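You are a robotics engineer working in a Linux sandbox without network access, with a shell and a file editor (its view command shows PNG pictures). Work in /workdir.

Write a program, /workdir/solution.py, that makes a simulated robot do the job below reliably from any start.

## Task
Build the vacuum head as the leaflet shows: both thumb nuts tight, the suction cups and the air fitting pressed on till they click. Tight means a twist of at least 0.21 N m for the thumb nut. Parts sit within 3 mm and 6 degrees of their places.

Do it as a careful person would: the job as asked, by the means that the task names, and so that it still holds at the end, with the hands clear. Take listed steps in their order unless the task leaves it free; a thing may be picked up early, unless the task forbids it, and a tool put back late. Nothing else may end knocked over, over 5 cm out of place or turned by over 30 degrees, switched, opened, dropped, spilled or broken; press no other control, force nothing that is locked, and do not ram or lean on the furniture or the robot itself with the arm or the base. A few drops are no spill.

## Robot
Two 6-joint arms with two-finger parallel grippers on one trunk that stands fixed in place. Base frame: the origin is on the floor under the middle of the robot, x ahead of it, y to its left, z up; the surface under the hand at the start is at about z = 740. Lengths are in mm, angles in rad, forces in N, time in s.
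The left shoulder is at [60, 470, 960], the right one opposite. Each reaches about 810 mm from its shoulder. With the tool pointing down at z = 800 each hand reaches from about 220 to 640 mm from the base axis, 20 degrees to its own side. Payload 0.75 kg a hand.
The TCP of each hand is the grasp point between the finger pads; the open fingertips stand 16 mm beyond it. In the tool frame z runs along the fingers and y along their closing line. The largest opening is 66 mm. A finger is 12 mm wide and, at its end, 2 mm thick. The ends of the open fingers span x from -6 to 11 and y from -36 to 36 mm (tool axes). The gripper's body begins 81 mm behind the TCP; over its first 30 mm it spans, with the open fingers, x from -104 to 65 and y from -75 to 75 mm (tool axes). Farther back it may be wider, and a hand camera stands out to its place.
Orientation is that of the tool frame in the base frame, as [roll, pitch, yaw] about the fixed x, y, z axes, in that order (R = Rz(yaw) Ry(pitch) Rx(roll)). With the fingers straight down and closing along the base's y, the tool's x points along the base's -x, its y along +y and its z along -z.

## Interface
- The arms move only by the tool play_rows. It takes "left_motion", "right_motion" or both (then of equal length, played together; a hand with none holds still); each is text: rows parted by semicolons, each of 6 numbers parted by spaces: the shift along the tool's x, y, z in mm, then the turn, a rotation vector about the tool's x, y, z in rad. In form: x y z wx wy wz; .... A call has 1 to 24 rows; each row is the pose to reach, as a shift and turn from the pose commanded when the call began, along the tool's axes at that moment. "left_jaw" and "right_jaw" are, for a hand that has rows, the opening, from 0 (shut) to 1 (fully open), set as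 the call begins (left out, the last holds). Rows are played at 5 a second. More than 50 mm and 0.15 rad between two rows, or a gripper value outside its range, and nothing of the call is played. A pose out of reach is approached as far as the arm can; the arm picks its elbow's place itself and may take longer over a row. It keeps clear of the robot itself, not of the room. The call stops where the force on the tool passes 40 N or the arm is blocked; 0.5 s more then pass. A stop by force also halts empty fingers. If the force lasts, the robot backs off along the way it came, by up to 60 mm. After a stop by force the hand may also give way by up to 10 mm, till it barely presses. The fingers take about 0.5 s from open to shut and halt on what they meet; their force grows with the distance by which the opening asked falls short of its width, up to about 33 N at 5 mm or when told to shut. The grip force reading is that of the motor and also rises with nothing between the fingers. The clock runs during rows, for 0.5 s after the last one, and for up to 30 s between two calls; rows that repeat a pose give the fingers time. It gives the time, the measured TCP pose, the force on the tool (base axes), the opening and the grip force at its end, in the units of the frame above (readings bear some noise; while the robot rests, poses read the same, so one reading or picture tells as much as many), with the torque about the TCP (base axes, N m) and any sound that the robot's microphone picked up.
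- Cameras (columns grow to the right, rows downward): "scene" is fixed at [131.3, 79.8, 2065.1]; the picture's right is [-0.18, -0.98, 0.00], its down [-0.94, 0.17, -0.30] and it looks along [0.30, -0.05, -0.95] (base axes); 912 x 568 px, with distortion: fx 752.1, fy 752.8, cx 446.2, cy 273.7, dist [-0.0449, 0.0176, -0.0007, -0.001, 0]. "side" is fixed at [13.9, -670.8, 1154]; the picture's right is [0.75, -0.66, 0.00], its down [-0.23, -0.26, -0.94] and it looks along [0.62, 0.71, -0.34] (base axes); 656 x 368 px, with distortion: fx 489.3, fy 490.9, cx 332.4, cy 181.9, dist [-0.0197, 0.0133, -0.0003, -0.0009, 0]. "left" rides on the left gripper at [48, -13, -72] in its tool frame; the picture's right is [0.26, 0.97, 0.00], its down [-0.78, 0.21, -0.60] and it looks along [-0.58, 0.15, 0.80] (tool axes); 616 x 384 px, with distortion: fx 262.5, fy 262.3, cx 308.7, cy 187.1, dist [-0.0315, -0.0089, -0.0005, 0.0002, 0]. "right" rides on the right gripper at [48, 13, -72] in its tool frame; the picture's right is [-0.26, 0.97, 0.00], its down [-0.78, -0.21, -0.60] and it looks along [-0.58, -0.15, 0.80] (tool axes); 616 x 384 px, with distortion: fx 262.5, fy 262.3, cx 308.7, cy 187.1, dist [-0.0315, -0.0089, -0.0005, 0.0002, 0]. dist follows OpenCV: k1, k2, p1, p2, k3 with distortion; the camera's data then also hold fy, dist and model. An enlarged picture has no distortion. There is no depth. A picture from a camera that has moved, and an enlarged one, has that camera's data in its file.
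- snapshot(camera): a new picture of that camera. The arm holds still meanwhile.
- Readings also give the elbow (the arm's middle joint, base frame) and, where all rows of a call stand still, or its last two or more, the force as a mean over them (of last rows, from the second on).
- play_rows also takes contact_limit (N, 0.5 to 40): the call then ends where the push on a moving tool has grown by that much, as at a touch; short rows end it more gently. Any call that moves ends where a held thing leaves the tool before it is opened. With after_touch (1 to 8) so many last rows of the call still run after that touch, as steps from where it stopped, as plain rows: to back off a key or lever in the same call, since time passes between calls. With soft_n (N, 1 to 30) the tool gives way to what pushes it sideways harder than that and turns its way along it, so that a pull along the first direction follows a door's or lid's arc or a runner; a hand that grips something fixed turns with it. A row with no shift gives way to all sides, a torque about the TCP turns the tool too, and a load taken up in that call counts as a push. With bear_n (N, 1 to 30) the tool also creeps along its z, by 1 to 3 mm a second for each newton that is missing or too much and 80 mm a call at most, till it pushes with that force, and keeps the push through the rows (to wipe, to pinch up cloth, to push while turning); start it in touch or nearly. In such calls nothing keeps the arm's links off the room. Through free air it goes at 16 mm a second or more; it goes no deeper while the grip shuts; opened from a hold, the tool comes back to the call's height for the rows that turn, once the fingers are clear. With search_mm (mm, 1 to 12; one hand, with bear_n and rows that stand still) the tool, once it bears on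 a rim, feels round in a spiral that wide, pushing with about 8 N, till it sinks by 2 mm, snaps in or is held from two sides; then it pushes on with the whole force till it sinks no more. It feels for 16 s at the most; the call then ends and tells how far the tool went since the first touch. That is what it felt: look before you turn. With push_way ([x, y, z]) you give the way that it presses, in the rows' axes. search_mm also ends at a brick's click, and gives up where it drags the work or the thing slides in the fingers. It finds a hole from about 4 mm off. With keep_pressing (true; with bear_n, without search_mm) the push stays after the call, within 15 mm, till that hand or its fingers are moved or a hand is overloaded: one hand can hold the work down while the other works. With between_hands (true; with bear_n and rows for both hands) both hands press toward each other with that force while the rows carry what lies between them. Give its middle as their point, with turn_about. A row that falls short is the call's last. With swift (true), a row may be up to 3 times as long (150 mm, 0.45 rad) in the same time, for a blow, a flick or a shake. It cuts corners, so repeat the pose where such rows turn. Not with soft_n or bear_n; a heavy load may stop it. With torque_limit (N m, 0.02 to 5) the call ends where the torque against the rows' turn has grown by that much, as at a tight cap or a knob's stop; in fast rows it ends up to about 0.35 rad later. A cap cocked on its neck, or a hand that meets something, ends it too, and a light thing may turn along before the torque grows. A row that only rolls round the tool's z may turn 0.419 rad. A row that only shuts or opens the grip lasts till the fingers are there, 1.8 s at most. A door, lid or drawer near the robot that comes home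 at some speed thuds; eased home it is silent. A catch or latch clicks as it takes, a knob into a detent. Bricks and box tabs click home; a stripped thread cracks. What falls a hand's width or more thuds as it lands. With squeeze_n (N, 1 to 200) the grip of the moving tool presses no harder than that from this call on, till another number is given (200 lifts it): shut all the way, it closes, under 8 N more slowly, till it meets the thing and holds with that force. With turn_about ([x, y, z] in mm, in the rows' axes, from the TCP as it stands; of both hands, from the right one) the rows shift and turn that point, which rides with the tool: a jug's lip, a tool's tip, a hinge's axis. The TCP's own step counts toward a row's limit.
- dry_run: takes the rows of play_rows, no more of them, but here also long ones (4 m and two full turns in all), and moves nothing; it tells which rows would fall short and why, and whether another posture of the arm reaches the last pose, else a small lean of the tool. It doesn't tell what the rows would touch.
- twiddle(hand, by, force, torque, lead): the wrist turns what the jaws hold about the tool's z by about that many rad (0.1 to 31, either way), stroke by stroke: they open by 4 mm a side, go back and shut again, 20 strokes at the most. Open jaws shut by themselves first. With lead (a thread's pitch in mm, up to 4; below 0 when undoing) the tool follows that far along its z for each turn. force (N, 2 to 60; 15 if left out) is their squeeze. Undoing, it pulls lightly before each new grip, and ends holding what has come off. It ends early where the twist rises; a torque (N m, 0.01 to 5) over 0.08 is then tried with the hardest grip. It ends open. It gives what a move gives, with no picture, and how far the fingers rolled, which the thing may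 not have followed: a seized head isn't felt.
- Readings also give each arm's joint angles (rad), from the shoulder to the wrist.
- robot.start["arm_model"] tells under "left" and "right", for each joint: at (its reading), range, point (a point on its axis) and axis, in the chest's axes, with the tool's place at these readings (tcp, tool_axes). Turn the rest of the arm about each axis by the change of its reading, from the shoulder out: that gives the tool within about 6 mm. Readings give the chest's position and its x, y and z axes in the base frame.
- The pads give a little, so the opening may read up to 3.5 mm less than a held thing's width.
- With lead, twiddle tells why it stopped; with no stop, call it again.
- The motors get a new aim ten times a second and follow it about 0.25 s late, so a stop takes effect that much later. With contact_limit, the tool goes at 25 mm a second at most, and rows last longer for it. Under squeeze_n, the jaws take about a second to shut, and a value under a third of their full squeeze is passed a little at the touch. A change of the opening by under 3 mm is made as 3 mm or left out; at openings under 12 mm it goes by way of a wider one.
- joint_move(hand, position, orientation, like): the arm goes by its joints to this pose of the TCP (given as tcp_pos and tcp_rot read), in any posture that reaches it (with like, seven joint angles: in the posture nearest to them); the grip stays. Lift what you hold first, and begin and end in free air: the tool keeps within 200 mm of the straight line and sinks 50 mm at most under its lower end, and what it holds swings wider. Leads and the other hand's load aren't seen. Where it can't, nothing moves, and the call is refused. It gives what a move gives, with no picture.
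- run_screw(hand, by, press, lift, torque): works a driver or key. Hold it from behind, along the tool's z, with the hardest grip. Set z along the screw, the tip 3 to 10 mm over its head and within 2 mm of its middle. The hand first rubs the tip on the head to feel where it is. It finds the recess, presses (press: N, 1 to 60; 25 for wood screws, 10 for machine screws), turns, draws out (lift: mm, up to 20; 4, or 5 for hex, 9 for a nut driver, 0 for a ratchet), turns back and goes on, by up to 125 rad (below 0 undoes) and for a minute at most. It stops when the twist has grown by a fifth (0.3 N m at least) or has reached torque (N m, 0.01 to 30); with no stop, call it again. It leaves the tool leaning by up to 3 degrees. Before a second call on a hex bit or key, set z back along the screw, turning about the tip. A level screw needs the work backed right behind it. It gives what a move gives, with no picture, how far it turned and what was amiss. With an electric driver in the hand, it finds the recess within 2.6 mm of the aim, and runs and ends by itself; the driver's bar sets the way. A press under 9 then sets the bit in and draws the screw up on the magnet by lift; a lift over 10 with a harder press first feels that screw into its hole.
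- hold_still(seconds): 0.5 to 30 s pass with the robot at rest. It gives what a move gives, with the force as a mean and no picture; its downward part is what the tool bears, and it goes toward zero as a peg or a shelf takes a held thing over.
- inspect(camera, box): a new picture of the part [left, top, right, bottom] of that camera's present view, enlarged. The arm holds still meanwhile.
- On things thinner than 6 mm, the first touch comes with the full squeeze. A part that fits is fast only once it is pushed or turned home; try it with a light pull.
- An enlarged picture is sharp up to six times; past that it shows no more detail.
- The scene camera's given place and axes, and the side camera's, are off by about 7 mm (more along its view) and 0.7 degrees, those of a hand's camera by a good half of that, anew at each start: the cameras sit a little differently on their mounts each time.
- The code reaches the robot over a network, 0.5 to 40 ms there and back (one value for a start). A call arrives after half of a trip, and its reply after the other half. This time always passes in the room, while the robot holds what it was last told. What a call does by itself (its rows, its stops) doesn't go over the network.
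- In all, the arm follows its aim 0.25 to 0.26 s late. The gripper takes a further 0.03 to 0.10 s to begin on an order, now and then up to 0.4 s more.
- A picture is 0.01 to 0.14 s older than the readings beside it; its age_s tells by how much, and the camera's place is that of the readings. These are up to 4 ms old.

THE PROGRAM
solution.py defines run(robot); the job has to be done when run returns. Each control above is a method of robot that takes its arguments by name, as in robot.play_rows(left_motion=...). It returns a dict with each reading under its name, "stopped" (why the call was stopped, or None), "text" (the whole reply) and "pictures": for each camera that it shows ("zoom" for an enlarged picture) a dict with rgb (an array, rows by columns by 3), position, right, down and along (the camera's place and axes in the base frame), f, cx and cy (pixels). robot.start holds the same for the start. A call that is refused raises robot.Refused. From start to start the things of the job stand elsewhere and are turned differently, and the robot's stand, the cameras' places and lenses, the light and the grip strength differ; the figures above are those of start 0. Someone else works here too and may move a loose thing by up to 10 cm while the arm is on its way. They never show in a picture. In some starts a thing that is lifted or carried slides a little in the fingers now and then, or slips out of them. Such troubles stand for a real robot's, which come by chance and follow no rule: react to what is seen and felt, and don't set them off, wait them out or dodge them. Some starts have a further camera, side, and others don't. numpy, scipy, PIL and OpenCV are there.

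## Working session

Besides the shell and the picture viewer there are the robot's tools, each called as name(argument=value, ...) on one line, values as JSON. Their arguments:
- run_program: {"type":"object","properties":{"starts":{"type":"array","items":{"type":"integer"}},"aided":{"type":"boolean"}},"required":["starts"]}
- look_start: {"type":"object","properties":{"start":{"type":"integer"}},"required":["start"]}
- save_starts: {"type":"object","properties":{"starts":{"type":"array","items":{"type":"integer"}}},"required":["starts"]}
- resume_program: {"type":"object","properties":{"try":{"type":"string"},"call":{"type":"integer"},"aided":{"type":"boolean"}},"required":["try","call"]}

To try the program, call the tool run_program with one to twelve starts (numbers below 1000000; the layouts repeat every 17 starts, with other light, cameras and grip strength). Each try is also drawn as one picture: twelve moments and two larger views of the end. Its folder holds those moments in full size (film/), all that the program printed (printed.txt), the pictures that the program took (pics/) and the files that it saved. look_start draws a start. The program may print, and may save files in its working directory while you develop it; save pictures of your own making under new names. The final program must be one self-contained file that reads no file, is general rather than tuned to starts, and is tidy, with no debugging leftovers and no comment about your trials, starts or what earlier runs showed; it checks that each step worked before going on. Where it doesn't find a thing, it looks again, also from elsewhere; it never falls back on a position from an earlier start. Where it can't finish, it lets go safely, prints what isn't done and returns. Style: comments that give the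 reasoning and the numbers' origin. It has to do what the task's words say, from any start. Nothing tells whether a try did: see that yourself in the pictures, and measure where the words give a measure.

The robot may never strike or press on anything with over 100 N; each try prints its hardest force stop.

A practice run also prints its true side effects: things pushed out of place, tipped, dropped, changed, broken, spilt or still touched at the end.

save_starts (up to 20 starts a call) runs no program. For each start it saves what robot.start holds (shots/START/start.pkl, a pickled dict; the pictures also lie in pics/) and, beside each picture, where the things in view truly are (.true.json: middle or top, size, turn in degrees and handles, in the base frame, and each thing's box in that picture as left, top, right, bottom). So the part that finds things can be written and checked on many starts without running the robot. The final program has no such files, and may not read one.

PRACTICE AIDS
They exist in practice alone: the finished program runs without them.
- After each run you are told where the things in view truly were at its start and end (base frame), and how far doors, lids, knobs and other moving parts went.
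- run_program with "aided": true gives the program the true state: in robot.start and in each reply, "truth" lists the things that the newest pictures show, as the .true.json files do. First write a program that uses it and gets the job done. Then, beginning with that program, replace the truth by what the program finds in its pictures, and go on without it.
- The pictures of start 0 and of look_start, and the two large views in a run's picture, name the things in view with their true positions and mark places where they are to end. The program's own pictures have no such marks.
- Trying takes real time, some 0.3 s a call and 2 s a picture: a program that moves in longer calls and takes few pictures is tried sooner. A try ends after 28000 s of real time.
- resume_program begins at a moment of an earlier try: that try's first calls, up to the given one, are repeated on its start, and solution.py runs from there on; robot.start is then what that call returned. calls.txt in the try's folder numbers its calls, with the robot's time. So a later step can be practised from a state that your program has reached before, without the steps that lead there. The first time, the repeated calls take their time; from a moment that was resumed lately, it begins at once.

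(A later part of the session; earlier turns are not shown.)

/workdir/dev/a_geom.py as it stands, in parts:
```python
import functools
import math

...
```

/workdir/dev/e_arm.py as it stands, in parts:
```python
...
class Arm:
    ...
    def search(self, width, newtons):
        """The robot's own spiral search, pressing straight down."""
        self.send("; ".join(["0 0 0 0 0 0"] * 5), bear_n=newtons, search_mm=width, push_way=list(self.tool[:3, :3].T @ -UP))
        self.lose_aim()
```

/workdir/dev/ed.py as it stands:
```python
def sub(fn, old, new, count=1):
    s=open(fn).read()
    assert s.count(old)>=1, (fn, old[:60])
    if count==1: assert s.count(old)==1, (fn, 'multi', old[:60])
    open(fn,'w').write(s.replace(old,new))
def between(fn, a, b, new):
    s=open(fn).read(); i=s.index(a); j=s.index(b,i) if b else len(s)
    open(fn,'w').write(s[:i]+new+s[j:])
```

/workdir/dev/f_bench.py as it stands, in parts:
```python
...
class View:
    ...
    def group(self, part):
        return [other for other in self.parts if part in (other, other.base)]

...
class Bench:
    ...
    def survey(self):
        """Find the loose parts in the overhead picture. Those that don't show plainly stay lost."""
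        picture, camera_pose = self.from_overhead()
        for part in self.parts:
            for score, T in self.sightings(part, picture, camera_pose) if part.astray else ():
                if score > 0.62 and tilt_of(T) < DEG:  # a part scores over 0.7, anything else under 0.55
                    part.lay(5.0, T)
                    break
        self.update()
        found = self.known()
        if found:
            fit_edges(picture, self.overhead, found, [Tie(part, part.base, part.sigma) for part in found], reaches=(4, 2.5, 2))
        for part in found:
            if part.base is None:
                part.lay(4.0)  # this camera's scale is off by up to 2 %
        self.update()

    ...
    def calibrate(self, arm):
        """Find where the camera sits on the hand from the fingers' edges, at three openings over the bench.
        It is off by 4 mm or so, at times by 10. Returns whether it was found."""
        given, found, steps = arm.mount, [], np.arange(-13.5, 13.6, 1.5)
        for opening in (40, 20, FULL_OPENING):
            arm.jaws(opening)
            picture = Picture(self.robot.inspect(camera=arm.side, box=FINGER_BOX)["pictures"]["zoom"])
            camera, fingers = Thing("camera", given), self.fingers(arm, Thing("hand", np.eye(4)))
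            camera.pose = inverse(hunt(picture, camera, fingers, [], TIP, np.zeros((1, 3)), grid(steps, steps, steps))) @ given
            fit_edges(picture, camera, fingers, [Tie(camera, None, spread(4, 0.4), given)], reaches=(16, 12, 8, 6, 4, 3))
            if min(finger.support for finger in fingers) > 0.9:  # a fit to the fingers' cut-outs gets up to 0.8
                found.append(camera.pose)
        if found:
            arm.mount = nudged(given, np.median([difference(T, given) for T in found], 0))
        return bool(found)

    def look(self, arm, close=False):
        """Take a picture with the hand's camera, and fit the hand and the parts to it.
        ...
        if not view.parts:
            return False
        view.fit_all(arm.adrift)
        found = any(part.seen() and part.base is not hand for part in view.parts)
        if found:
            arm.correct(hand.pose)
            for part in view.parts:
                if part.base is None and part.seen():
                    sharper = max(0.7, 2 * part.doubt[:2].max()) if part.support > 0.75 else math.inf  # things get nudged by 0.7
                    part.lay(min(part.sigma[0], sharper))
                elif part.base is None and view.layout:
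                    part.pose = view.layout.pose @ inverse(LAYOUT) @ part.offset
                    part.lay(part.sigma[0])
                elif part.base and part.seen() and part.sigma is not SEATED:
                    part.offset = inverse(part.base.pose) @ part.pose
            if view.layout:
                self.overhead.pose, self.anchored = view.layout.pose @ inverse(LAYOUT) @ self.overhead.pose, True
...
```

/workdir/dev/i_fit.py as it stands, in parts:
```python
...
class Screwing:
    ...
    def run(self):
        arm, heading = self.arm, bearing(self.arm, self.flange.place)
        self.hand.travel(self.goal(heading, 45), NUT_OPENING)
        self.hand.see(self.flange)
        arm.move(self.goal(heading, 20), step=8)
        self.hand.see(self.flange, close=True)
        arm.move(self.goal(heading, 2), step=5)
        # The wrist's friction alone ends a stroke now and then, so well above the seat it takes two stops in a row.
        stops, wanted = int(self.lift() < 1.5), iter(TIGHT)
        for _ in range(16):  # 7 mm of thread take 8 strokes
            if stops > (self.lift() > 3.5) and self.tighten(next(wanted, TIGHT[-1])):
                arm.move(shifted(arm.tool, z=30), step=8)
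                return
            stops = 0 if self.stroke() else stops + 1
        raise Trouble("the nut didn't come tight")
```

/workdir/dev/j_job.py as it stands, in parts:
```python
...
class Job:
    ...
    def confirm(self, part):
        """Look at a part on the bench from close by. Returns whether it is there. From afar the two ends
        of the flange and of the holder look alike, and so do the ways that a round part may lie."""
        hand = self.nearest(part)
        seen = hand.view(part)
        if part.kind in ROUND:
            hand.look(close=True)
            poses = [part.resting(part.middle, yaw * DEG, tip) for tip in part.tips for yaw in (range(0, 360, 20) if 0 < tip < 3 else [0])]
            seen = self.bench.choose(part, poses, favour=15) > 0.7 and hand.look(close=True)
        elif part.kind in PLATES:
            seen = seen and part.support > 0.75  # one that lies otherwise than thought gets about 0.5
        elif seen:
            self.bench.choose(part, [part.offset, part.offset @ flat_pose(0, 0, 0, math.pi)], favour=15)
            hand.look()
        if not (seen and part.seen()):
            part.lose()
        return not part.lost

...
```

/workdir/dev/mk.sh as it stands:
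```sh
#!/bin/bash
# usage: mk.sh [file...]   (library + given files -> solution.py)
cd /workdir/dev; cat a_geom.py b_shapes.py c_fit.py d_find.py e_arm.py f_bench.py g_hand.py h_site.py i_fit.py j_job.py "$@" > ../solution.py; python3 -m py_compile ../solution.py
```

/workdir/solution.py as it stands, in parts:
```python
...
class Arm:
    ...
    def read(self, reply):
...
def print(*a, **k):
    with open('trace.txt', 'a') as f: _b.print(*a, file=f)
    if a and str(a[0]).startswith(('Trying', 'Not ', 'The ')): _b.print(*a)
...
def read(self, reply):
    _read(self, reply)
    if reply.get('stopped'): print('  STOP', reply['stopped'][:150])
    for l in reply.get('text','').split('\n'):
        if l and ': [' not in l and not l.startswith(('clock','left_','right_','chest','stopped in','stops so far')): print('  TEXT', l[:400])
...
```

run_program(starts=[102,103,106,116], aided=true)

```text
start 102: the program ran to its end; ended at 1647 s after 1086 calls; force stops 0; side effects: none; picture: runs/037_start102/film.png
truly, at the start (base frame, mm): flange plate middle [465.0, 10.0, 769.0], turned -55.0 degrees; guide block middle [480.0, 269.0, 752.0], turned -81.0 degrees; keeper plate middle [614.0, 247.0, 745.0], turned -125.0 degrees; brass plunger middle [623.0, -196.0, 773.0], turned -98.0 degrees; brass plunger middle [618.0, -238.0, 773.0], turned -98.0 degrees; brass plunger middle [612.0, -279.0, 773.0], turned -98.0 degrees; suction cup middle [515.0, -176.0, 751.0], turned -82.0 degrees; suction cup middle [480.0, -262.0, 751.0], turned -75.0 degrees; suction cup middle [522.0, -337.0, 751.0], turned -108.0 degrees; thumb nut middle [443.0, -156.0, 748.0], turned -111.0 degrees; thumb nut middle [393.0, -236.0, 748.0], turned -66.0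 degrees; air fitting middle [606.0, -321.0, 766.0], turned -98.0 degrees; plunger holder middle [615.0, -259.0, 750.0], turned -98.0 degrees
truly, at the end (base frame, mm): flange plate middle [465.0, 10.0, 769.0], turned -55.0 degrees; guide block middle [480.0, 269.0, 752.0], turned -81.0 degrees; keeper plate middle [614.0, 247.0, 745.0], turned -125.0 degrees; brass plunger middle [680.0, -196.0, 748.0], turned -102.0 degrees; brass plunger middle [305.0, -307.0, 769.0], turned -22.0 degrees; brass plunger middle [641.0, -284.0, 762.0], turned -95.0 degrees; suction cup middle [515.0, -176.0, 751.0], turned -82.0 degrees; suction cup middle [480.0, -262.0, 751.0], turned -75.0 degrees; suction cup middle [522.0, -337.0, 751.0], turned -108.0 degrees; thumb nut middle [443.0, -156.0, 748.0], turned -111.0 degrees; thumb nut middle [393.0, -236.0, 748.0], turned -66.0 degrees; air fitting middle [671.0, -334.0, 758.0], turned -102.0 degrees
The truth brass plunger [680.0, -196.0, 748.0] 90
Trying again: the plunger lies beyond reach
Trying again: the plunger lies beyond reach
Trying again: the plunger lies beyond reach
Trying again: the plunger lies beyond reach
Trying again: the plunger lies beyond reach
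Trying again: the plunger lies beyond reach
Trying again: the plunger lies beyond reach
Not got: the plunger lies beyond reach
The truth brass plunger [680.0, -196.0, 748.0] 90
The plunger is held, lean 11
The truth brass plunger [680.0, -196.0, 748.0] 90
The truth brass plunger [305.0, -307.0, 769.0] 0
The truth brass plunger [642.0, -283.0, 762.0] 134
Trying again: the plunger can't be found
Trying again: the plunger can't be found
Trying again: the plunger can't be found
Trying again: the plunger can't be found
Trying again: the plunger can't be found
Trying again: the plunger can't be found
Trying again: the plunger can't be found
Not got: the plunger can't be found
The truth brass plunger [680.0, -196.0, 748.0] 90
The truth brass plunger [305.0, -307.0, 769.0] 0
The truth brass plunger [641.0, -284.0, 762.0] 134
The truth air fitting [671.0, -334.0, 758.0] 180
Trying again: the fitting can't be found
Trying again: the fitting can't be found
Trying again: the fitting can't be found
Trying again: the fitting can't be found
Trying again: the fitting can't be found
Trying again: the fitting can't be found
Trying again: the fitting can't be found
Not got: the fitting can't be found

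start 103: the program ran to its end; ended at 544 s after 376 calls; force stops 0; side effects: none; picture: runs/037_start103/film.png
truly, at the start (base frame, mm): flange plate middle [552.0, 6.0, 769.0], turned -107.0 degrees; guide block middle [403.0, 205.0, 752.0], turned -102.0 degrees; keeper plate middle [592.0, 239.0, 745.0], turned -65.0 degrees; brass plunger middle [623.0, -195.0, 773.0], turned -90.0 degrees; brass plunger middle [623.0, -237.0, 773.0], turned -90.0 degrees; brass plunger middle [623.0, -279.0, 773.0], turned -90.0 degrees; suction cup middle [463.0, -151.0, 751.0], turned -93.0 degrees; suction cup middle [432.0, -249.0, 751.0], turned -58.0 degrees; suction cup middle [449.0, -310.0, 751.0], turned -120.0 degrees; thumb nut middle [338.0, -117.0, 748.0], turned -109.0 degrees; thumb nut middle [316.0, -215.0, 748.0], turned -96.0 degrees; air fitting middle [623.0, -321.0, 766.0], turned -90.0 degrees; plunger holder middle [623.0, -258.0, 750.0], turned -90.0 degrees
truly, at the end (base frame, mm): flange plate middle [552.0, 6.0, 769.0], turned -107.0 degrees; guide block middle [403.0, 205.0, 752.0], turned -102.0 degrees; keeper plate middle [592.0, 239.0, 745.0], turned -65.0 degrees; brass plunger middle [793.0, -362.0, 748.0], turned 127.0 degrees; brass plunger middle [752.0, -237.0, 748.0], turned 14.0 degrees; brass plunger middle [296.0, -242.0, 769.0], turned -90.0 degrees; suction cup middle [463.0, -151.0, 751.0], turned -93.0 degrees; suction cup middle [432.0, -249.0, 751.0], turned -58.0 degrees; suction cup middle [449.0, -310.0, 751.0], turned -120.0 degrees; thumb nut middle [338.0, -117.0, 748.0], turned -109.0 degrees; thumb nut middle [316.0, -215.0, 748.0], turned -96.0 degrees; air fitting middle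 [296.0, -172.0, 758.0], turned -28.0 degrees
The truth brass plunger [729.0, -275.0, 748.0] 90
Trying again: the plunger lies beyond reach
Trying again: the plunger lies beyond reach
Trying again: the plunger lies beyond reach
Trying again: the plunger lies beyond reach
Trying again: the plunger lies beyond reach
Trying again: the plunger lies beyond reach
Trying again: the plunger lies beyond reach
Not got: the plunger lies beyond reach
The truth brass plunger [793.0, -362.0, 748.0] 90
The truth brass plunger [752.0, -237.0, 748.0] 90
Trying again: the plunger lies beyond reach
Trying again: the plunger lies beyond reach
Trying again: the plunger lies beyond reach
Trying again: the plunger lies beyond reach
Trying again: the plunger lies beyond reach
Trying again: the plunger lies beyond reach
Trying again: the plunger lies beyond reach
Not got: the plunger lies beyond reach
The truth brass plunger [793.0, -362.0, 748.0] 90
The truth brass plunger [752.0, -237.0, 748.0] 90
The truth brass plunger [559.0, -321.0, 748.0] 90
The plunger is held, lean 11
The truth brass plunger [793.0, -362.0, 748.0] 90
The truth brass plunger [752.0, -237.0, 748.0] 90
The truth brass plunger [296.0, -242.0, 769.0] 0
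The truth air fitting [677.0, -283.0, 748.0] 90
The fitting is held, lean 7

start 106: the program ran to its end; ended at 898 s after 579 calls; force stops 0; side effects: none; picture: runs/037_start106/film.png
truly, at the start (base frame, mm): flange plate middle [532.0, 2.0, 769.0], turned -85.0 degrees; guide block middle [405.0, 240.0, 752.0], turned -94.0 degrees; keeper plate middle [589.0, 261.0, 745.0], turned -78.0 degrees; brass plunger middle [617.0, -142.0, 773.0], turned -107.0 degrees; brass plunger middle [605.0, -182.0, 773.0], turned -107.0 degrees; brass plunger middle [592.0, -222.0, 773.0], turned -107.0 degrees; suction cup middle [413.0, -95.0, 751.0], turned -70.0 degrees; suction cup middle [402.0, -142.0, 751.0], turned -112.0 degrees; suction cup middle [482.0, -354.0, 751.0], turned -116.0 degrees; thumb nut middle [343.0, -74.0, 748.0], turned -71.0 degrees; thumb nut middle [408.0, -274.0, 748.0], turned -117.0 degrees; air fitting middle [580.0, -262.0, 766.0], turned -107.0 degrees; plunger holder middle [598.0, -202.0, 750.0], turned -107.0 degrees
truly, at the end (base frame, mm): flange plate middle [532.0, 2.0, 769.0], turned -85.0 degrees; guide block middle [405.0, 240.0, 752.0], turned -94.0 degrees; keeper plate middle [589.0, 261.0, 745.0], turned -78.0 degrees; brass plunger middle [719.0, -120.0, 748.0], turned 31.0 degrees; brass plunger middle [302.0, -310.0, 769.0], turned -97.0 degrees; brass plunger middle [599.0, -225.0, 781.0], turned -116.0 degrees; suction cup middle [413.0, -95.0, 751.0], turned -70.0 degrees; suction cup middle [402.0, -142.0, 751.0], turned -112.0 degrees; suction cup middle [482.0, -354.0, 751.0], turned -116.0 degrees; thumb nut middle [343.0, -74.0, 748.0], turned -71.0 degrees; thumb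 nut middle [408.0, -274.0, 748.0], turned -117.0 degrees; air fitting middle [740.0, -287.0, 748.0], turned -125.0 degrees
The truth brass plunger [719.0, -120.0, 748.0] 90
Trying again: the plunger lies beyond reach
Trying again: the plunger lies beyond reach
Trying again: the plunger lies beyond reach
Trying again: the plunger lies beyond reach
Trying again: the plunger lies beyond reach
Trying again: the plunger lies beyond reach
Trying again: the plunger lies beyond reach
Not got: the plunger lies beyond reach
The truth brass plunger [719.0, -120.0, 748.0] 90
The truth brass plunger [538.0, -159.0, 748.0] 90
The plunger is held, lean 12
The truth brass plunger [719.0, -120.0, 748.0] 90
The truth brass plunger [302.0, -310.0, 769.0] 0
The truth brass plunger [600.0, -225.0, 781.0] 23
Trying again: the plunger can't be found
Trying again: the plunger can't be found
Trying again: the plunger can't be found
Trying again: the plunger can't be found
Trying again: the plunger can't be found
Trying again: the plunger can't be found
Trying again: the plunger can't be found
Not got: the plunger can't be found
The truth brass plunger [719.0, -120.0, 748.0] 90
The truth brass plunger [302.0, -310.0, 769.0] 0
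The truth brass plunger [599.0, -225.0, 781.0] 23
The truth air fitting [740.0, -287.0, 748.0] 90
Trying again: the fitting lies beyond reach
Trying again: the fitting lies beyond reach
Trying again: the fitting lies beyond reach
Trying again: the fitting lies beyond reach
Trying again: the fitting lies beyond reach
Trying again: the fitting lies beyond reach
Trying again: the fitting lies beyond reach
Not got: the fitting lies beyond reach

start 116: the program ran to its end; ended at 3148 s after 1861 calls; force stops 0; side effects: none; picture: runs/037_start116/film.png
truly, at the start (base frame, mm): flange plate middle [519.0, -14.0, 769.0], turned -72.0 degrees; guide block middle [484.0, 277.0, 752.0], turned -95.0 degrees; keeper plate middle [595.0, 223.0, 745.0], turned -61.0 degrees; brass plunger middle [581.0, -181.0, 773.0], turned -78.0 degrees; brass plunger middle [589.0, -222.0, 773.0], turned -78.0 degrees; brass plunger middle [598.0, -263.0, 773.0], turned -78.0 degrees; suction cup middle [489.0, -186.0, 751.0], turned -113.0 degrees; suction cup middle [457.0, -248.0, 751.0], turned -126.0 degrees; suction cup middle [499.0, -353.0, 751.0], turned -56.0 degrees; thumb nut middle [435.0, -167.0, 748.0], turned -90.0 degrees; thumb nut middle [351.0, -191.0, 748.0], turned -89.0 degrees; air fitting middle [607.0, -304.0, 766.0], turned -78.0 degrees; plunger holder middle [594.0, -242.0, 750.0], turned -78.0 degrees
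truly, at the end (base frame, mm): flange plate middle [519.0, -14.0, 769.0], turned -72.0 degrees; guide block middle [484.0, 277.0, 752.0], turned -95.0 degrees; keeper plate middle [595.0, 223.0, 745.0], turned -61.0 degrees; brass plunger middle [603.0, -173.0, 762.0], turned -63.0 degrees; brass plunger middle [668.0, -180.0, 766.0], turned 94.0 degrees; brass plunger middle [638.0, -251.0, 756.0], turned -66.0 degrees; suction cup middle [489.0, -186.0, 751.0], turned -113.0 degrees; suction cup middle [457.0, -248.0, 751.0], turned -126.0 degrees; suction cup middle [499.0, -353.0, 751.0], turned -56.0 degrees; thumb nut middle [435.0, -167.0, 748.0], turned -90.0 degrees; thumb nut middle [351.0, -191.0, 748.0], turned -89.0 degrees; air fitting middle [648.0, -269.0, 748.0], turned 153.0 degrees
The truth brass plunger [609.0, -173.0, 762.0] 134
Trying again: the plunger can't be found
Trying again: the plunger can't be found
Trying again: the plunger can't be found
Trying again: the plunger can't be found
Trying again: the plunger can't be found
Trying again: the plunger can't be found
Trying again: the plunger can't be found
Not got: the plunger can't be found
The truth brass plunger [605.0, -174.0, 762.0] 134
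The truth brass plunger [634.0, -184.0, 748.0] 90
Trying again: the plunger slipped out of the fingers
Trying again: the plunger can't be found
Trying again: the plunger can't be found
Trying again: the plunger can't be found
Trying again: the plunger can't be found
Trying again: the plunger can't be found
Trying again: the plunger can't be found
Not got: the plunger can't be found
The truth brass plunger [603.0, -172.0, 762.0] 134
The truth brass plunger [668.0, -180.0, 767.0] 39
The truth brass plunger [638.0, -252.0, 756.0] 119
Trying again: the plunger can't be found
Trying again: the plunger can't be found
Trying again: the plunger can't be found
Trying again: the plunger can't be found
Trying again: the plunger can't be found
Trying again: the plunger can't be found
Trying again: the plunger can't be found
Not got: the plunger can't be found
The truth brass plunger [603.0, -173.0, 762.0] 134
The truth brass plunger [668.0, -180.0, 766.0] 40
The truth brass plunger [638.0, -251.0, 756.0] 117
The truth air fitting [648.0, -269.0, 748.0] 90
Trying again: the fitting can't be found
Trying again: the fitting can't be found
Trying again: the fitting can't be found
Trying again: the fitting can't be found
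Trying again: the fitting can't be found
Trying again: the fitting can't be found
Trying again: the fitting can't be found
Not got: the fitting can't be found
```

```bash
cd /workdir/dev; python3 - <<'P'
from ed import *
sub('a_geom.py','import functools\n','''"""Builds the vacuum head: block, plungers, keeper plate, thumb nuts, suction cups and air fitting, in the leaflet's order.

The fits have 0.3 mm of play, and the arms' readings are off by millimetres and degrees. So every picture of a hand's
camera is matched with edge models of the parts, which tells where the hand, what it holds and the head truly are.
The overhead camera only tells where to look. The flange is first slid to where both arms can work upright over it.
Each step ends with a look at the part's height, a nut's also with its twist and a push fit's with its click.
"""
import functools
''')
sub('f_bench.py','It is off by 4 mm or so, at times by 10. Returns whether it was found.','It is off by some 4 mm, and the search spans three times that. Returns whether it was found.')
sub('f_bench.py',"# a fit to the fingers' cut-outs gets up to 0.8","# less would let the fingers' cut-outs pass for their edges")
sub('f_bench.py',"# a part scores over 0.7, anything else under 0.55","# blur takes up to 0.3 off a small part's score")
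sub('f_bench.py',"# things get nudged by 0.7","# room for a slight nudge")
sub('j_job.py',"# one that lies otherwise than thought gets about 0.5","# half its edges would fit even if it lay another way")
sub('i_fit.py',"The wrist's friction alone ends a stroke now and then, so","The wrist's friction alone can end a stroke, so")
P
./mk.sh; python3 - <<'P'
import ast,re,collections
src=open('/workdir/solution.py').read(); t=ast.parse(src)
defs=[]
for n in ast.walk(t):
    if isinstance(n,(ast.FunctionDef,ast.ClassDef)): defs.append(n.name)
    if isinstance(n,(ast.Import,ast.ImportFrom)): defs+=[a.asname or a.name for a in n.names]
for n in t.body:
    if isinstance(n,ast.Assign): defs+=[x.id for tg in n.targets for x in ast.walk(tg) if isinstance(x,ast.Name)]
loads=collections.Counter([n.id for n in ast.walk(t) if isinstance(n,ast.Name) and isinstance(n.ctx,ast.Load)]+[n.attr for n in ast.walk(t) if isinstance(n,ast.Attribute) and isinstance(n.ctx,ast.Load)])
print('unused',[d for d in set(defs) if not loads[d] and not d.startswith('__')])
print('attrs',{n.attr for n in ast.walk(t) if isinstance(n,ast.Attribute) and isinstance(n.ctx,ast.Store) and not loads[n.attr]})
for f in ast.walk(t):
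    if isinstance(f,ast.FunctionDef):
        l={n.id for n in ast.walk(f) if isinstance(n,ast.Name) and isinstance(n.ctx,ast.Load)}
        s={n.id for n in ast.walk(f) if isinstance(n,ast.Name) and isinstance(n.ctx,ast.Store)}|{a.arg for a in f.args.args}
        if s-l-{'_','self'}: print(f.name,s-l-{'_','self'})
print(len(src.splitlines()),'lines; longest',sorted((len(l),i+1) for i,l in enumerate(src.splitlines()))[-8:])
print(re.findall(r'open\(|truth|pickle',src))
P
```

```text
unused []
attrs set()
2061 lines; longest [(134, 997), (134, 1569), (135, 535), (135, 1371), (137, 1030), (139, 1877), (143, 1037), (144, 817)]
[]
```

```bash
cd /workdir; cp solution.py bak/solution_038.py; md5sum solution.py; rm -rf bak/dev_038; cp -r dev bak/dev_038
```

```text
19d2c4ff1677e21c00178d8a92e7a1f2  solution.py
```

run_program(starts=[200,201,202,203,204,205,206,207,208,209])

```text
start 200: the program ran to its end; ended at 1143 s after 1015 calls; force stops 0; side effects: none; picture: runs/038_start200/film.png
truly, at the start (base frame, mm): flange plate middle [520.0, -3.0, 769.0], turned -97.0 degrees; guide block middle [418.0, 215.0, 752.0], turned -103.0 degrees; keeper plate middle [515.0, 284.0, 745.0], turned -104.0 degrees; brass plunger middle [648.0, -231.0, 773.0], turned -117.0 degrees; brass plunger middle [630.0, -268.0, 773.0], turned -117.0 degrees; brass plunger middle [611.0, -306.0, 773.0], turned -117.0 degrees; suction cup middle [394.0, -137.0, 751.0], turned -101.0 degrees; suction cup middle [519.0, -239.0, 751.0], turned -93.0 degrees; suction cup middle [399.0, -191.0, 751.0], turned -62.0 degrees; thumb nut middle [455.0, -159.0, 748.0], turned -80.0 degrees; thumb nut middle [323.0, -220.0, 748.0], turned -67.0 degrees; air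 fitting middle [592.0, -343.0, 766.0], turned -117.0 degrees; plunger holder middle [620.0, -287.0, 750.0], turned -117.0 degrees
truly, at the end (base frame, mm): flange plate middle [349.0, -38.0, 769.0], turned -26.0 degrees; guide block middle [349.0, -38.0, 764.0], turned 154.0 degrees; keeper plate middle [349.0, -38.0, 781.0], turned 154.0 degrees; brass plunger middle [377.0, -52.0, 781.0], turned -97.0 degrees; brass plunger middle [349.0, -38.0, 781.0], turned -138.0 degrees; brass plunger middle [320.0, -24.0, 781.0], turned -120.0 degrees; suction cup middle [377.0, -52.0, 814.0], turned 1.0 degrees; suction cup middle [320.0, -24.0, 814.0], turned -67.0 degrees; suction cup middle [349.0, -38.0, 814.0], turned 59.0 degrees; thumb nut middle [279.0, -4.0, 794.0], turned -151.0 degrees; thumb nut middle [419.0, -72.0, 794.0], turned -145.0 degrees; air fitting middle [331.0, -75.0, 772.0], turned -69.0 degrees

start 201: the program ran to its end; ended at 1097 s after 940 calls; force stops 0; side effects: none; picture: runs/038_start201/film.png
truly, at the start (base frame, mm): flange plate middle [519.0, -13.0, 769.0], turned -72.0 degrees; guide block middle [484.0, 277.0, 752.0], turned -95.0 degrees; keeper plate middle [595.0, 223.0, 745.0], turned -61.0 degrees; brass plunger middle [581.0, -180.0, 773.0], turned -78.0 degrees; brass plunger middle [590.0, -221.0, 773.0], turned -78.0 degrees; brass plunger middle [599.0, -263.0, 773.0], turned -78.0 degrees; suction cup middle [489.0, -186.0, 751.0], turned -113.0 degrees; suction cup middle [457.0, -248.0, 751.0], turned -126.0 degrees; suction cup middle [500.0, -352.0, 751.0], turned -56.0 degrees; thumb nut middle [435.0, -167.0, 748.0], turned -90.0 degrees; thumb nut middle [351.0, -191.0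, 748.0], turned -89.0 degrees; air fitting middle [607.0, -304.0, 766.0], turned -78.0 degrees; plunger holder middle [594.0, -242.0, 750.0], turned -78.0 degrees
truly, at the end (base frame, mm): flange plate middle [351.0, -37.0, 769.0], turned -27.0 degrees; guide block middle [351.0, -36.0, 764.0], turned 153.0 degrees; keeper plate middle [351.0, -37.0, 781.0], turned -27.0 degrees; brass plunger middle [380.0, -51.0, 781.0], turned -38.0 degrees; brass plunger middle [351.0, -37.0, 781.0], turned -80.0 degrees; brass plunger middle [322.0, -22.0, 781.0], turned -89.0 degrees; suction cup middle [351.0, -37.0, 814.0], turned 0.0 degrees; suction cup middle [380.0, -51.0, 814.0], turned -9.0 degrees; suction cup middle [322.0, -22.0, 814.0], turned -16.0 degrees; thumb nut middle [281.0, -1.0, 794.0], turned -93.0 degrees; thumb nut middle [420.0, -72.0, 794.0], turned -113.0 degrees; air fitting middle [332.0, -73.0, 772.0], turned -44.0 degrees

start 202: the program ran to its end; ended at 1097 s after 971 calls; force stops 0; side effects: none; picture: runs/038_start202/film.png
truly, at the start (base frame, mm): flange plate middle [502.0, -35.0, 769.0], turned -73.0 degrees; guide block middle [404.0, 184.0, 752.0], turned -114.0 degrees; keeper plate middle [552.0, 238.0, 745.0], turned -112.0 degrees; brass plunger middle [570.0, -239.0, 773.0], turned -80.0 degrees; brass plunger middle [578.0, -280.0, 773.0], turned -80.0 degrees; brass plunger middle [585.0, -321.0, 773.0], turned -80.0 degrees; suction cup middle [519.0, -176.0, 751.0], turned -85.0 degrees; suction cup middle [609.0, -177.0, 751.0], turned -113.0 degrees; suction cup middle [507.0, -238.0, 751.0], turned -78.0 degrees; thumb nut middle [355.0, -151.0, 748.0], turned -87.0 degrees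; thumb nut middle [470.0, -193.0, 748.0], turned -104.0 degrees; air fitting middle [592.0, -363.0, 766.0], turned -80.0 degrees; plunger holder middle [581.0, -301.0, 750.0], turned -80.0 degrees
truly, at the end (base frame, mm): flange plate middle [347.0, -39.0, 769.0], turned -29.0 degrees; guide block middle [348.0, -38.0, 764.0], turned 151.0 degrees; keeper plate middle [348.0, -39.0, 781.0], turned 151.0 degrees; brass plunger middle [376.0, -53.0, 781.0], turned -38.0 degrees; brass plunger middle [348.0, -39.0, 781.0], turned -91.0 degrees; brass plunger middle [320.0, -23.0, 781.0], turned -88.0 degrees; suction cup middle [348.0, -39.0, 814.0], turned 28.0 degrees; suction cup middle [320.0, -23.0, 814.0], turned -84.0 degrees; suction cup middle [376.0, -53.0, 814.0], turned 42.0 degrees; thumb nut middle [416.0, -76.0, 794.0], turned -27.0 degrees; thumb nut middle [279.0, -1.0, 794.0], turned -148.0 degrees; air fitting middle [328.0, -75.0, 772.0], turned -43.0 degrees

start 203: the program ran to its end; ended at 1213 s after 1104 calls; force stops 0; side effects: none; picture: runs/038_start203/film.png
truly, at the start (base frame, mm): flange plate middle [474.0, -13.0, 769.0], turned -76.0 degrees; guide block middle [494.0, 239.0, 752.0], turned -106.0 degrees; keeper plate middle [670.0, 207.0, 745.0], turned -98.0 degrees; brass plunger middle [573.0, -173.0, 773.0], turned -83.0 degrees; brass plunger middle [578.0, -215.0, 773.0], turned -83.0 degrees; brass plunger middle [583.0, -257.0, 773.0], turned -83.0 degrees; suction cup middle [477.0, -206.0, 751.0], turned -61.0 degrees; suction cup middle [450.0, -251.0, 751.0], turned -69.0 degrees; suction cup middle [390.0, -331.0, 751.0], turned -86.0 degrees; thumb nut middle [350.0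, -68.0, 748.0], turned -90.0 degrees; thumb nut middle [386.0, -220.0, 748.0], turned -80.0 degrees; air fitting middle [588.0, -298.0, 766.0], turned -83.0 degrees; plunger holder middle [580.0, -236.0, 750.0], turned -83.0 degrees
truly, at the end (base frame, mm): flange plate middle [351.0, -31.0, 769.0], turned -32.0 degrees; guide block middle [351.0, -31.0, 764.0], turned 148.0 degrees; keeper plate middle [351.0, -32.0, 781.0], turned 147.0 degrees; brass plunger middle [378.0, -48.0, 781.0], turned -43.0 degrees; brass plunger middle [351.0, -31.0, 781.0], turned -98.0 degrees; brass plunger middle [324.0, -14.0, 781.0], turned -109.0 degrees; suction cup middle [378.0, -48.0, 814.0], turned 52.0 degrees; suction cup middle [351.0, -31.0, 814.0], turned 47.0 degrees; suction cup middle [324.0, -14.0, 814.0], turned -49.0 degrees; thumb nut middle [285.0, 10.0, 794.0], turned -144.0 degrees; thumb nut middle [417.0, -73.0, 794.0], turned -90.0 degrees; air fitting middle [329.0, -66.0, 772.0], turned -45.0 degrees

start 204: the program ran to its end; ended at 1345 s after 1263 calls; force stops 0; side effects: none; picture: runs/038_start204/film.png
truly, at the start (base frame, mm): flange plate middle [465.0, 10.0, 769.0], turned -55.0 degrees; guide block middle [480.0, 269.0, 752.0], turned -81.0 degrees; keeper plate middle [614.0, 247.0, 745.0], turned -125.0 degrees; brass plunger middle [623.0, -196.0, 773.0], turned -98.0 degrees; brass plunger middle [618.0, -238.0, 773.0], turned -98.0 degrees; brass plunger middle [612.0, -279.0, 773.0], turned -98.0 degrees; suction cup middle [515.0, -176.0, 751.0], turned -82.0 degrees; suction cup middle [480.0, -262.0, 751.0], turned -75.0 degrees; suction cup middle [522.0, -337.0, 751.0], turned -108.0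 degrees; thumb nut middle [443.0, -156.0, 748.0], turned -111.0 degrees; thumb nut middle [393.0, -236.0, 748.0], turned -66.0 degrees; air fitting middle [606.0, -321.0, 766.0], turned -98.0 degrees; plunger holder middle [615.0, -259.0, 750.0], turned -98.0 degrees
truly, at the end (base frame, mm): flange plate middle [364.0, -23.0, 769.0], turned -45.0 degrees; guide block middle [363.0, -23.0, 764.0], turned -45.0 degrees; keeper plate middle [364.0, -23.0, 781.0], turned 135.0 degrees; brass plunger middle [386.0, -46.0, 781.0], turned -36.0 degrees; brass plunger middle [364.0, -23.0, 781.0], turned -109.0 degrees; brass plunger middle [341.0, 0.0, 781.0], turned -147.0 degrees; suction cup middle [341.0, 0.0, 814.0], turned -59.0 degrees; suction cup middle [364.0, -23.0, 814.0], turned 30.0 degrees; suction cup middle [386.0, -46.0, 814.0], turned -74.0 degrees; thumb nut middle [419.0, -78.0, 794.0], turned -39.0 degrees; thumb nut middle [308.0, 32.0, 794.0], turned -74.0 degrees; air fitting middle [335.0, -52.0, 772.0], turned -45.0 degrees
Trying again: the cup is not where it was

start 205: the program ran to its end; ended at 1153 s after 1020 calls; force stops 0; side effects: none; picture: runs/038_start205/film.png
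truly, at the start (base frame, mm): flange plate middle [552.0, 6.0, 769.0], turned -107.0 degrees; guide block middle [403.0, 206.0, 752.0], turned -102.0 degrees; keeper plate middle [591.0, 239.0, 745.0], turned -65.0 degrees; brass plunger middle [623.0, -195.0, 773.0], turned -90.0 degrees; brass plunger middle [623.0, -237.0, 773.0], turned -90.0 degrees; brass plunger middle [623.0, -279.0, 773.0], turned -90.0 degrees; suction cup middle [463.0, -151.0, 751.0], turned -93.0 degrees; suction cup middle [432.0, -249.0, 751.0], turned -58.0 degrees; suction cup middle [449.0, -310.0, 751.0], turned -120.0 degrees; thumb nut middle [338.0, -117.0, 748.0], turned -109.0 degrees; thumb nut middle [316.0, -215.0, 748.0], turned -96.0 degrees; air fitting middle [623.0, -321.0, 766.0], turned -90.0 degrees; plunger holder middle [623.0, -258.0, 750.0], turned -90.0 degrees
truly, at the end (base frame, mm): flange plate middle [342.0, -24.0, 769.0], turned -19.0 degrees; guide block middle [342.0, -25.0, 764.0], turned 161.0 degrees; keeper plate middle [341.0, -24.0, 781.0], turned -19.0 degrees; brass plunger middle [371.0, -35.0, 781.0], turned -30.0 degrees; brass plunger middle [342.0, -25.0, 781.0], turned -75.0 degrees; brass plunger middle [311.0, -14.0, 781.0], turned -88.0 degrees; suction cup middle [371.0, -35.0, 814.0], turned -144.0 degrees; suction cup middle [342.0, -25.0, 814.0], turned 75.0 degrees; suction cup middle [311.0, -14.0, 814.0], turned -88.0 degrees; thumb nut middle [415.0, -50.0, 794.0], turned 135.0 degrees; thumb nut middle [268.0, 1.0, 794.0], turned -119.0 degrees; air fitting middle [328.0, -63.0, 772.0], turned -45.0 degrees

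start 206: the program ran to its end; ended at 1206 s after 1026 calls; force stops 0; side effects: none; picture: runs/038_start206/film.png
truly, at the start (base frame, mm): flange plate middle [529.0, 30.0, 769.0], turned -56.0 degrees; guide block middle [389.0, 291.0, 752.0], turned -98.0 degrees; keeper plate middle [566.0, 254.0, 745.0], turned -60.0 degrees; brass plunger middle [575.0, -245.0, 773.0], turned -75.0 degrees; brass plunger middle [586.0, -285.0, 773.0], turned -75.0 degrees; brass plunger middle [597.0, -326.0, 773.0], turned -75.0 degrees; suction cup middle [444.0, -201.0, 751.0], turned -73.0 degrees; suction cup middle [624.0, -124.0, 751.0], turned -83.0 degrees; suction cup middle [557.0, -167.0, 751.0], turned -119.0 degrees; thumb nut middle [347.0, -105.0, 748.0], turned -101.0 degrees; thumb nut middle [441.0, -152.0, 748.0], turned -106.0 degrees; air fitting middle [608.0, -366.0, 766.0], turned -75.0 degrees; plunger holder middle [592.0, -306.0, 750.0], turned -75.0 degrees
truly, at the end (base frame, mm): flange plate middle [341.0, -10.0, 769.0], turned -45.0 degrees; guide block middle [341.0, -9.0, 764.0], turned 135.0 degrees; keeper plate middle [341.0, -10.0, 781.0], turned -45.0 degrees; brass plunger middle [364.0, -32.0, 781.0], turned -52.0 degrees; brass plunger middle [341.0, -9.0, 781.0], turned -103.0 degrees; brass plunger middle [318.0, 13.0, 781.0], turned -100.0 degrees; suction cup middle [364.0, -32.0, 814.0], turned 10.0 degrees; suction cup middle [341.0, -9.0, 814.0], turned -9.0 degrees; suction cup middle [318.0, 13.0, 814.0], turned -94.0 degrees; thumb nut middle [396.0, -65.0, 794.0], turned -128.0 degrees; thumb nut middle [285.0, 45.0, 794.0], turned -153.0 degrees; air fitting middle [312.0, -39.0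, 772.0], turned -24.0 degrees

start 207: the program ran to its end; ended at 1228 s after 1074 calls; force stops 0; side effects: none; picture: runs/038_start207/film.png
truly, at the start (base frame, mm): flange plate middle [527.0, 24.0, 769.0], turned -85.0 degrees; guide block middle [433.0, 260.0, 752.0], turned -53.0 degrees; keeper plate middle [601.0, 280.0, 745.0], turned -92.0 degrees; brass plunger middle [574.0, -235.0, 773.0], turned -91.0 degrees; brass plunger middle [573.0, -277.0, 773.0], turned -91.0 degrees; brass plunger middle [573.0, -319.0, 773.0], turned -91.0 degrees; suction cup middle [485.0, -144.0, 751.0], turned -119.0 degrees; suction cup middle [425.0, -280.0, 751.0], turned -53.0 degrees; suction cup middle [474.0, -228.0, 751.0], turned -73.0 degrees; thumb nut middle [359.0, -89.0, 748.0], turned -53.0 degrees; thumb nut middle [368.0, -192.0, 748.0], turned -105.0 degrees; air fitting middle [572.0, -361.0, 766.0], turned -91.0 degrees; plunger holder middle [573.0, -298.0, 750.0], turned -91.0 degrees
truly, at the end (base frame, mm): flange plate middle [344.0, -19.0, 769.0], turned -39.0 degrees; guide block middle [344.0, -19.0, 764.0], turned -40.0 degrees; keeper plate middle [344.0, -20.0, 781.0], turned 141.0 degrees; brass plunger middle [369.0, -39.0, 781.0], turned -44.0 degrees; brass plunger middle [344.0, -20.0, 781.0], turned -96.0 degrees; brass plunger middle [319.0, 1.0, 781.0], turned -109.0 degrees; suction cup middle [369.0, -39.0, 814.0], turned -22.0 degrees; suction cup middle [344.0, -20.0, 814.0], turned 54.0 degrees; suction cup middle [319.0, 1.0, 814.0], turned -44.0 degrees; thumb nut middle [404.0, -69.0, 794.0], turned -156.0 degrees; thumb nut middle [283.0, 30.0, 794.0], turned -136.0 degrees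; air fitting middle [318.0, -51.0, 772.0], turned -43.0 degrees

start 208: the program ran to its end; ended at 1253 s after 1127 calls; force stops 0; side effects: none; picture: runs/038_start208/film.png
truly, at the start (base frame, mm): flange plate middle [532.0, 2.0, 769.0], turned -85.0 degrees; guide block middle [405.0, 240.0, 752.0], turned -94.0 degrees; keeper plate middle [589.0, 261.0, 745.0], turned -78.0 degrees; brass plunger middle [617.0, -142.0, 773.0], turned -107.0 degrees; brass plunger middle [605.0, -182.0, 773.0], turned -107.0 degrees; brass plunger middle [592.0, -222.0, 773.0], turned -107.0 degrees; suction cup middle [413.0, -95.0, 751.0], turned -70.0 degrees; suction cup middle [402.0, -142.0, 751.0], turned -112.0 degrees; suction cup middle [482.0, -354.0, 751.0], turned -116.0 degrees; thumb nut middle [343.0, -74.0, 748.0], turned -71.0 degrees; thumb nut middle [408.0, -274.0, 748.0], turned -117.0 degrees; air fitting middle [580.0, -262.0, 766.0], turned -107.0 degrees; plunger holder middle [598.0, -202.0, 750.0], turned -107.0 degrees
truly, at the end (base frame, mm): flange plate middle [328.0, -20.0, 769.0], turned -53.0 degrees; guide block middle [327.0, -20.0, 764.0], turned 127.0 degrees; keeper plate middle [328.0, -20.0, 781.0], turned -53.0 degrees; brass plunger middle [347.0, -46.0, 781.0], turned -89.0 degrees; brass plunger middle [327.0, -20.0, 781.0], turned -44.0 degrees; brass plunger middle [308.0, 5.0, 781.0], turned -11.0 degrees; suction cup middle [347.0, -46.0, 814.0], turned -16.0 degrees; suction cup middle [327.0, -20.0, 814.0], turned -50.0 degrees; suction cup middle [308.0, 5.0, 814.0], turned -70.0 degrees; thumb nut middle [375.0, -83.0, 794.0], turned -96.0 degrees; thumb nut middle [281.0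, 42.0, 794.0], turned -116.0 degrees; air fitting middle [295.0, -45.0, 772.0], turned -61.0 degrees

start 209: the program ran to its end; ended at 1131 s after 1011 calls; force stops 0; side effects: none; picture: runs/038_start209/film.png
truly, at the start (base frame, mm): flange plate middle [538.0, -1.0, 769.0], turned -71.0 degrees; guide block middle [378.0, 250.0, 752.0], turned -46.0 degrees; keeper plate middle [546.0, 237.0, 745.0], turned -120.0 degrees; brass plunger middle [585.0, -204.0, 773.0], turned -84.0 degrees; brass plunger middle [589.0, -246.0, 773.0], turned -84.0 degrees; brass plunger middle [594.0, -288.0, 773.0], turned -84.0 degrees; suction cup middle [457.0, -211.0, 751.0], turned -86.0 degrees; suction cup middle [592.0, -144.0, 751.0], turned -86.0 degrees; suction cup middle [503.0, -183.0, 751.0], turned -87.0 degrees; thumb nut middle [331.0, -57.0, 748.0], turned -97.0 degrees; thumb nut middle [401.0, -179.0, 748.0], turned -101.0 degrees; air fitting middle [599.0, -330.0, 766.0], turned -84.0 degrees; plunger holder middle [592.0, -267.0, 750.0], turned -84.0 degrees
truly, at the end (base frame, mm): flange plate middle [350.0, -29.0, 769.0], turned -34.0 degrees; guide block middle [350.0, -28.0, 764.0], turned -34.0 degrees; keeper plate middle [350.0, -29.0, 781.0], turned 146.0 degrees; brass plunger middle [377.0, -47.0, 781.0], turned -46.0 degrees; brass plunger middle [350.0, -28.0, 781.0], turned -100.0 degrees; brass plunger middle [323.0, -10.0, 781.0], turned -110.0 degrees; suction cup middle [377.0, -47.0, 814.0], turned 27.0 degrees; suction cup middle [323.0, -10.0, 814.0], turned -75.0 degrees; suction cup middle [350.0, -28.0, 814.0], turned 27.0 degrees; thumb nut middle [414.0, -72.0, 794.0], turned -136.0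 degrees; thumb nut middle [285.0, 15.0, 794.0], turned -133.0 degrees; air fitting middle [327.0, -63.0, 772.0], turned -41.0 degrees
```

View /workdir/runs/038_start204/film.png

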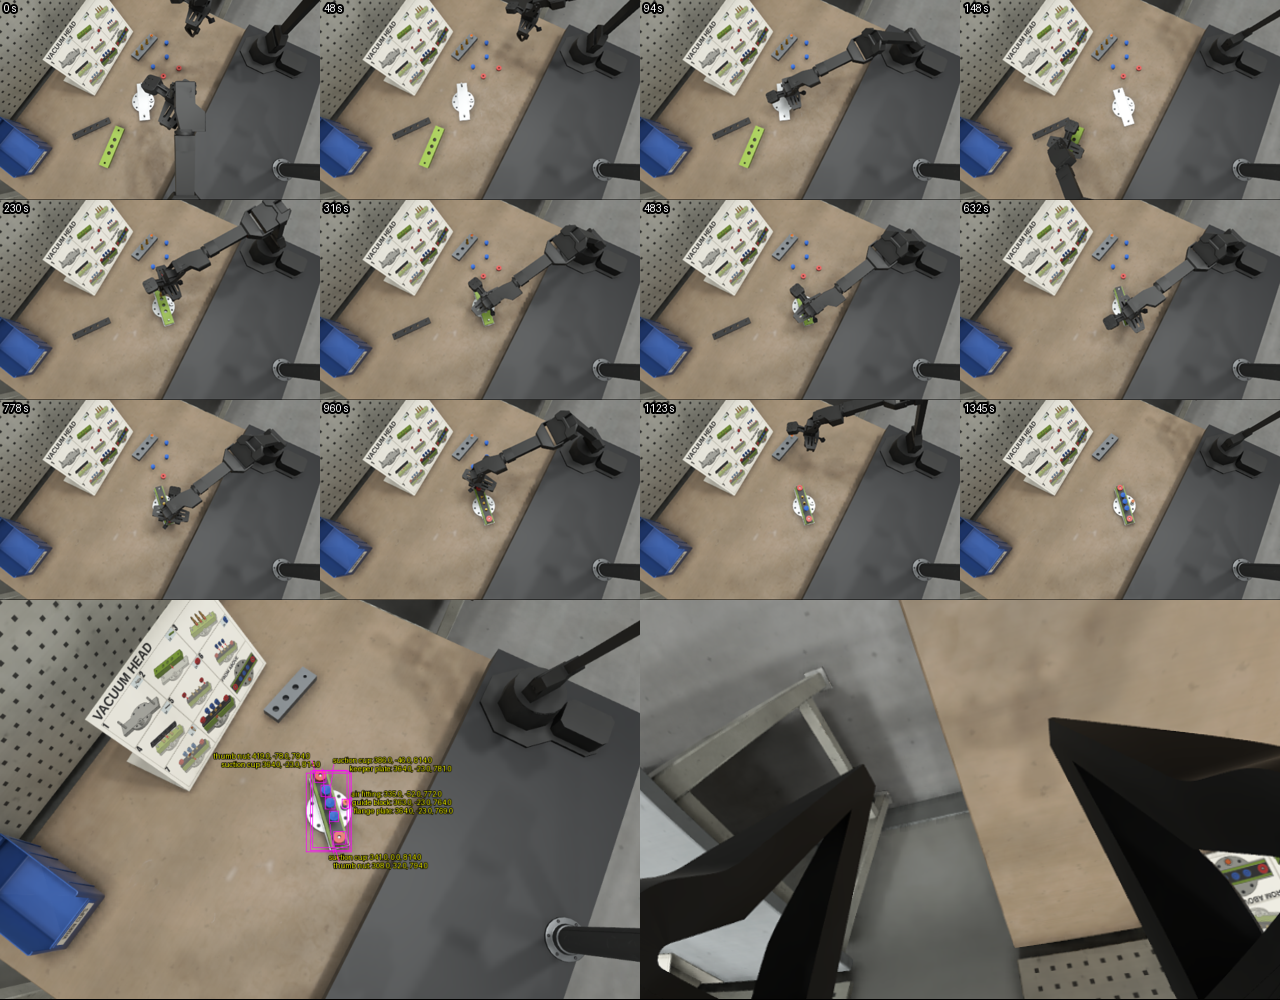

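```bash
cd /workdir/runs; ls 038_start204 038_start204/film; python3 - <<'P'
import glob,cv2,numpy as np,re
ims=[]
for s in range(200,210):
    fs=[f for f in glob.glob(f'038_start{s}/pics/*.png') if 'zoom' in f]
    f=max(fs,key=lambda f:int(re.search(r'/(\d+)_',f.split('pics')[1]).group(1)))
    im=cv2.resize(cv2.imread(f),(384,240),interpolation=cv2.INTER_AREA); cv2.putText(im,str(s),(5,20),0,0.7,(0,0,255),2); ims.append(im)
ims+= [np.zeros_like(ims[0])]*2
cv2.imwrite('/workdir/m1.png',np.vstack([np.hstack(ims[i:i+4]) for i in (0,4,8)]))
P
```

```text
038_start204:
calls.txt
film
film.png
pics
printed.txt
solution.py

038_start204/film:
00_0s.png
01_48s.png
02_94s.png
03_148s.png
04_230s.png
05_316s.png
06_483s.png
07_632s.png
08_778s.png
09_960s.png
10_1123s.png
11_1345s.png
```

View /workdir/m1.png

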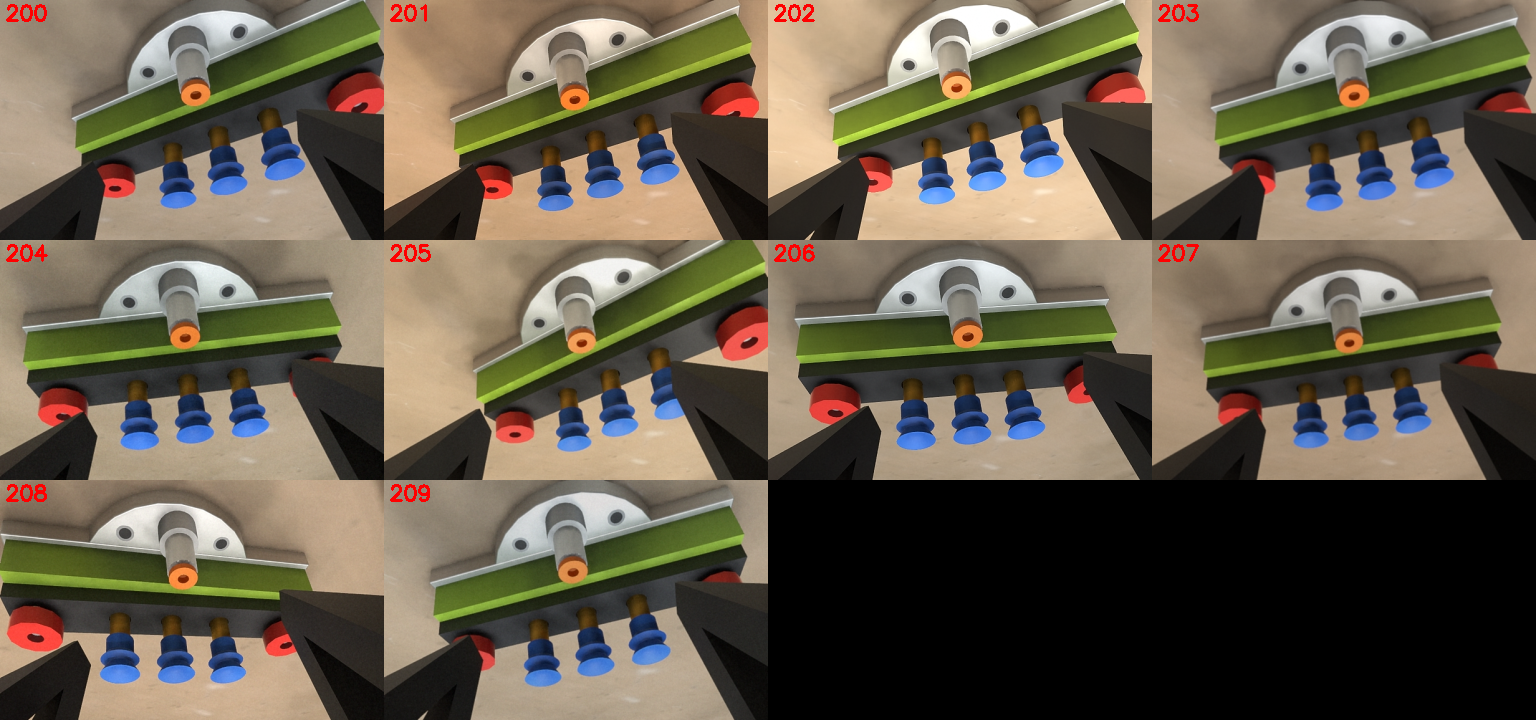

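```bash
cd /workdir/runs; python3 - <<'P'
import glob,cv2,numpy as np,re
fs=sorted(glob.glob('038_start204/pics/*scene.png'),key=lambda f:int(re.search(r'pics/(\d+)_',f).group(1))); print(fs)
ims=[cv2.resize(cv2.imread(f)[40:300,330:650],None,fx=1.5,fy=1.5,interpolation=cv2.INTER_CUBIC) for f in fs[2:]]
cv2.imwrite('/workdir/m1.png',np.hstack(ims))
P
```

```text
['038_start204/pics/000_scene.png', '038_start204/pics/008_scene.png', '038_start204/pics/084_scene.png', '038_start204/pics/1173_scene.png']
```

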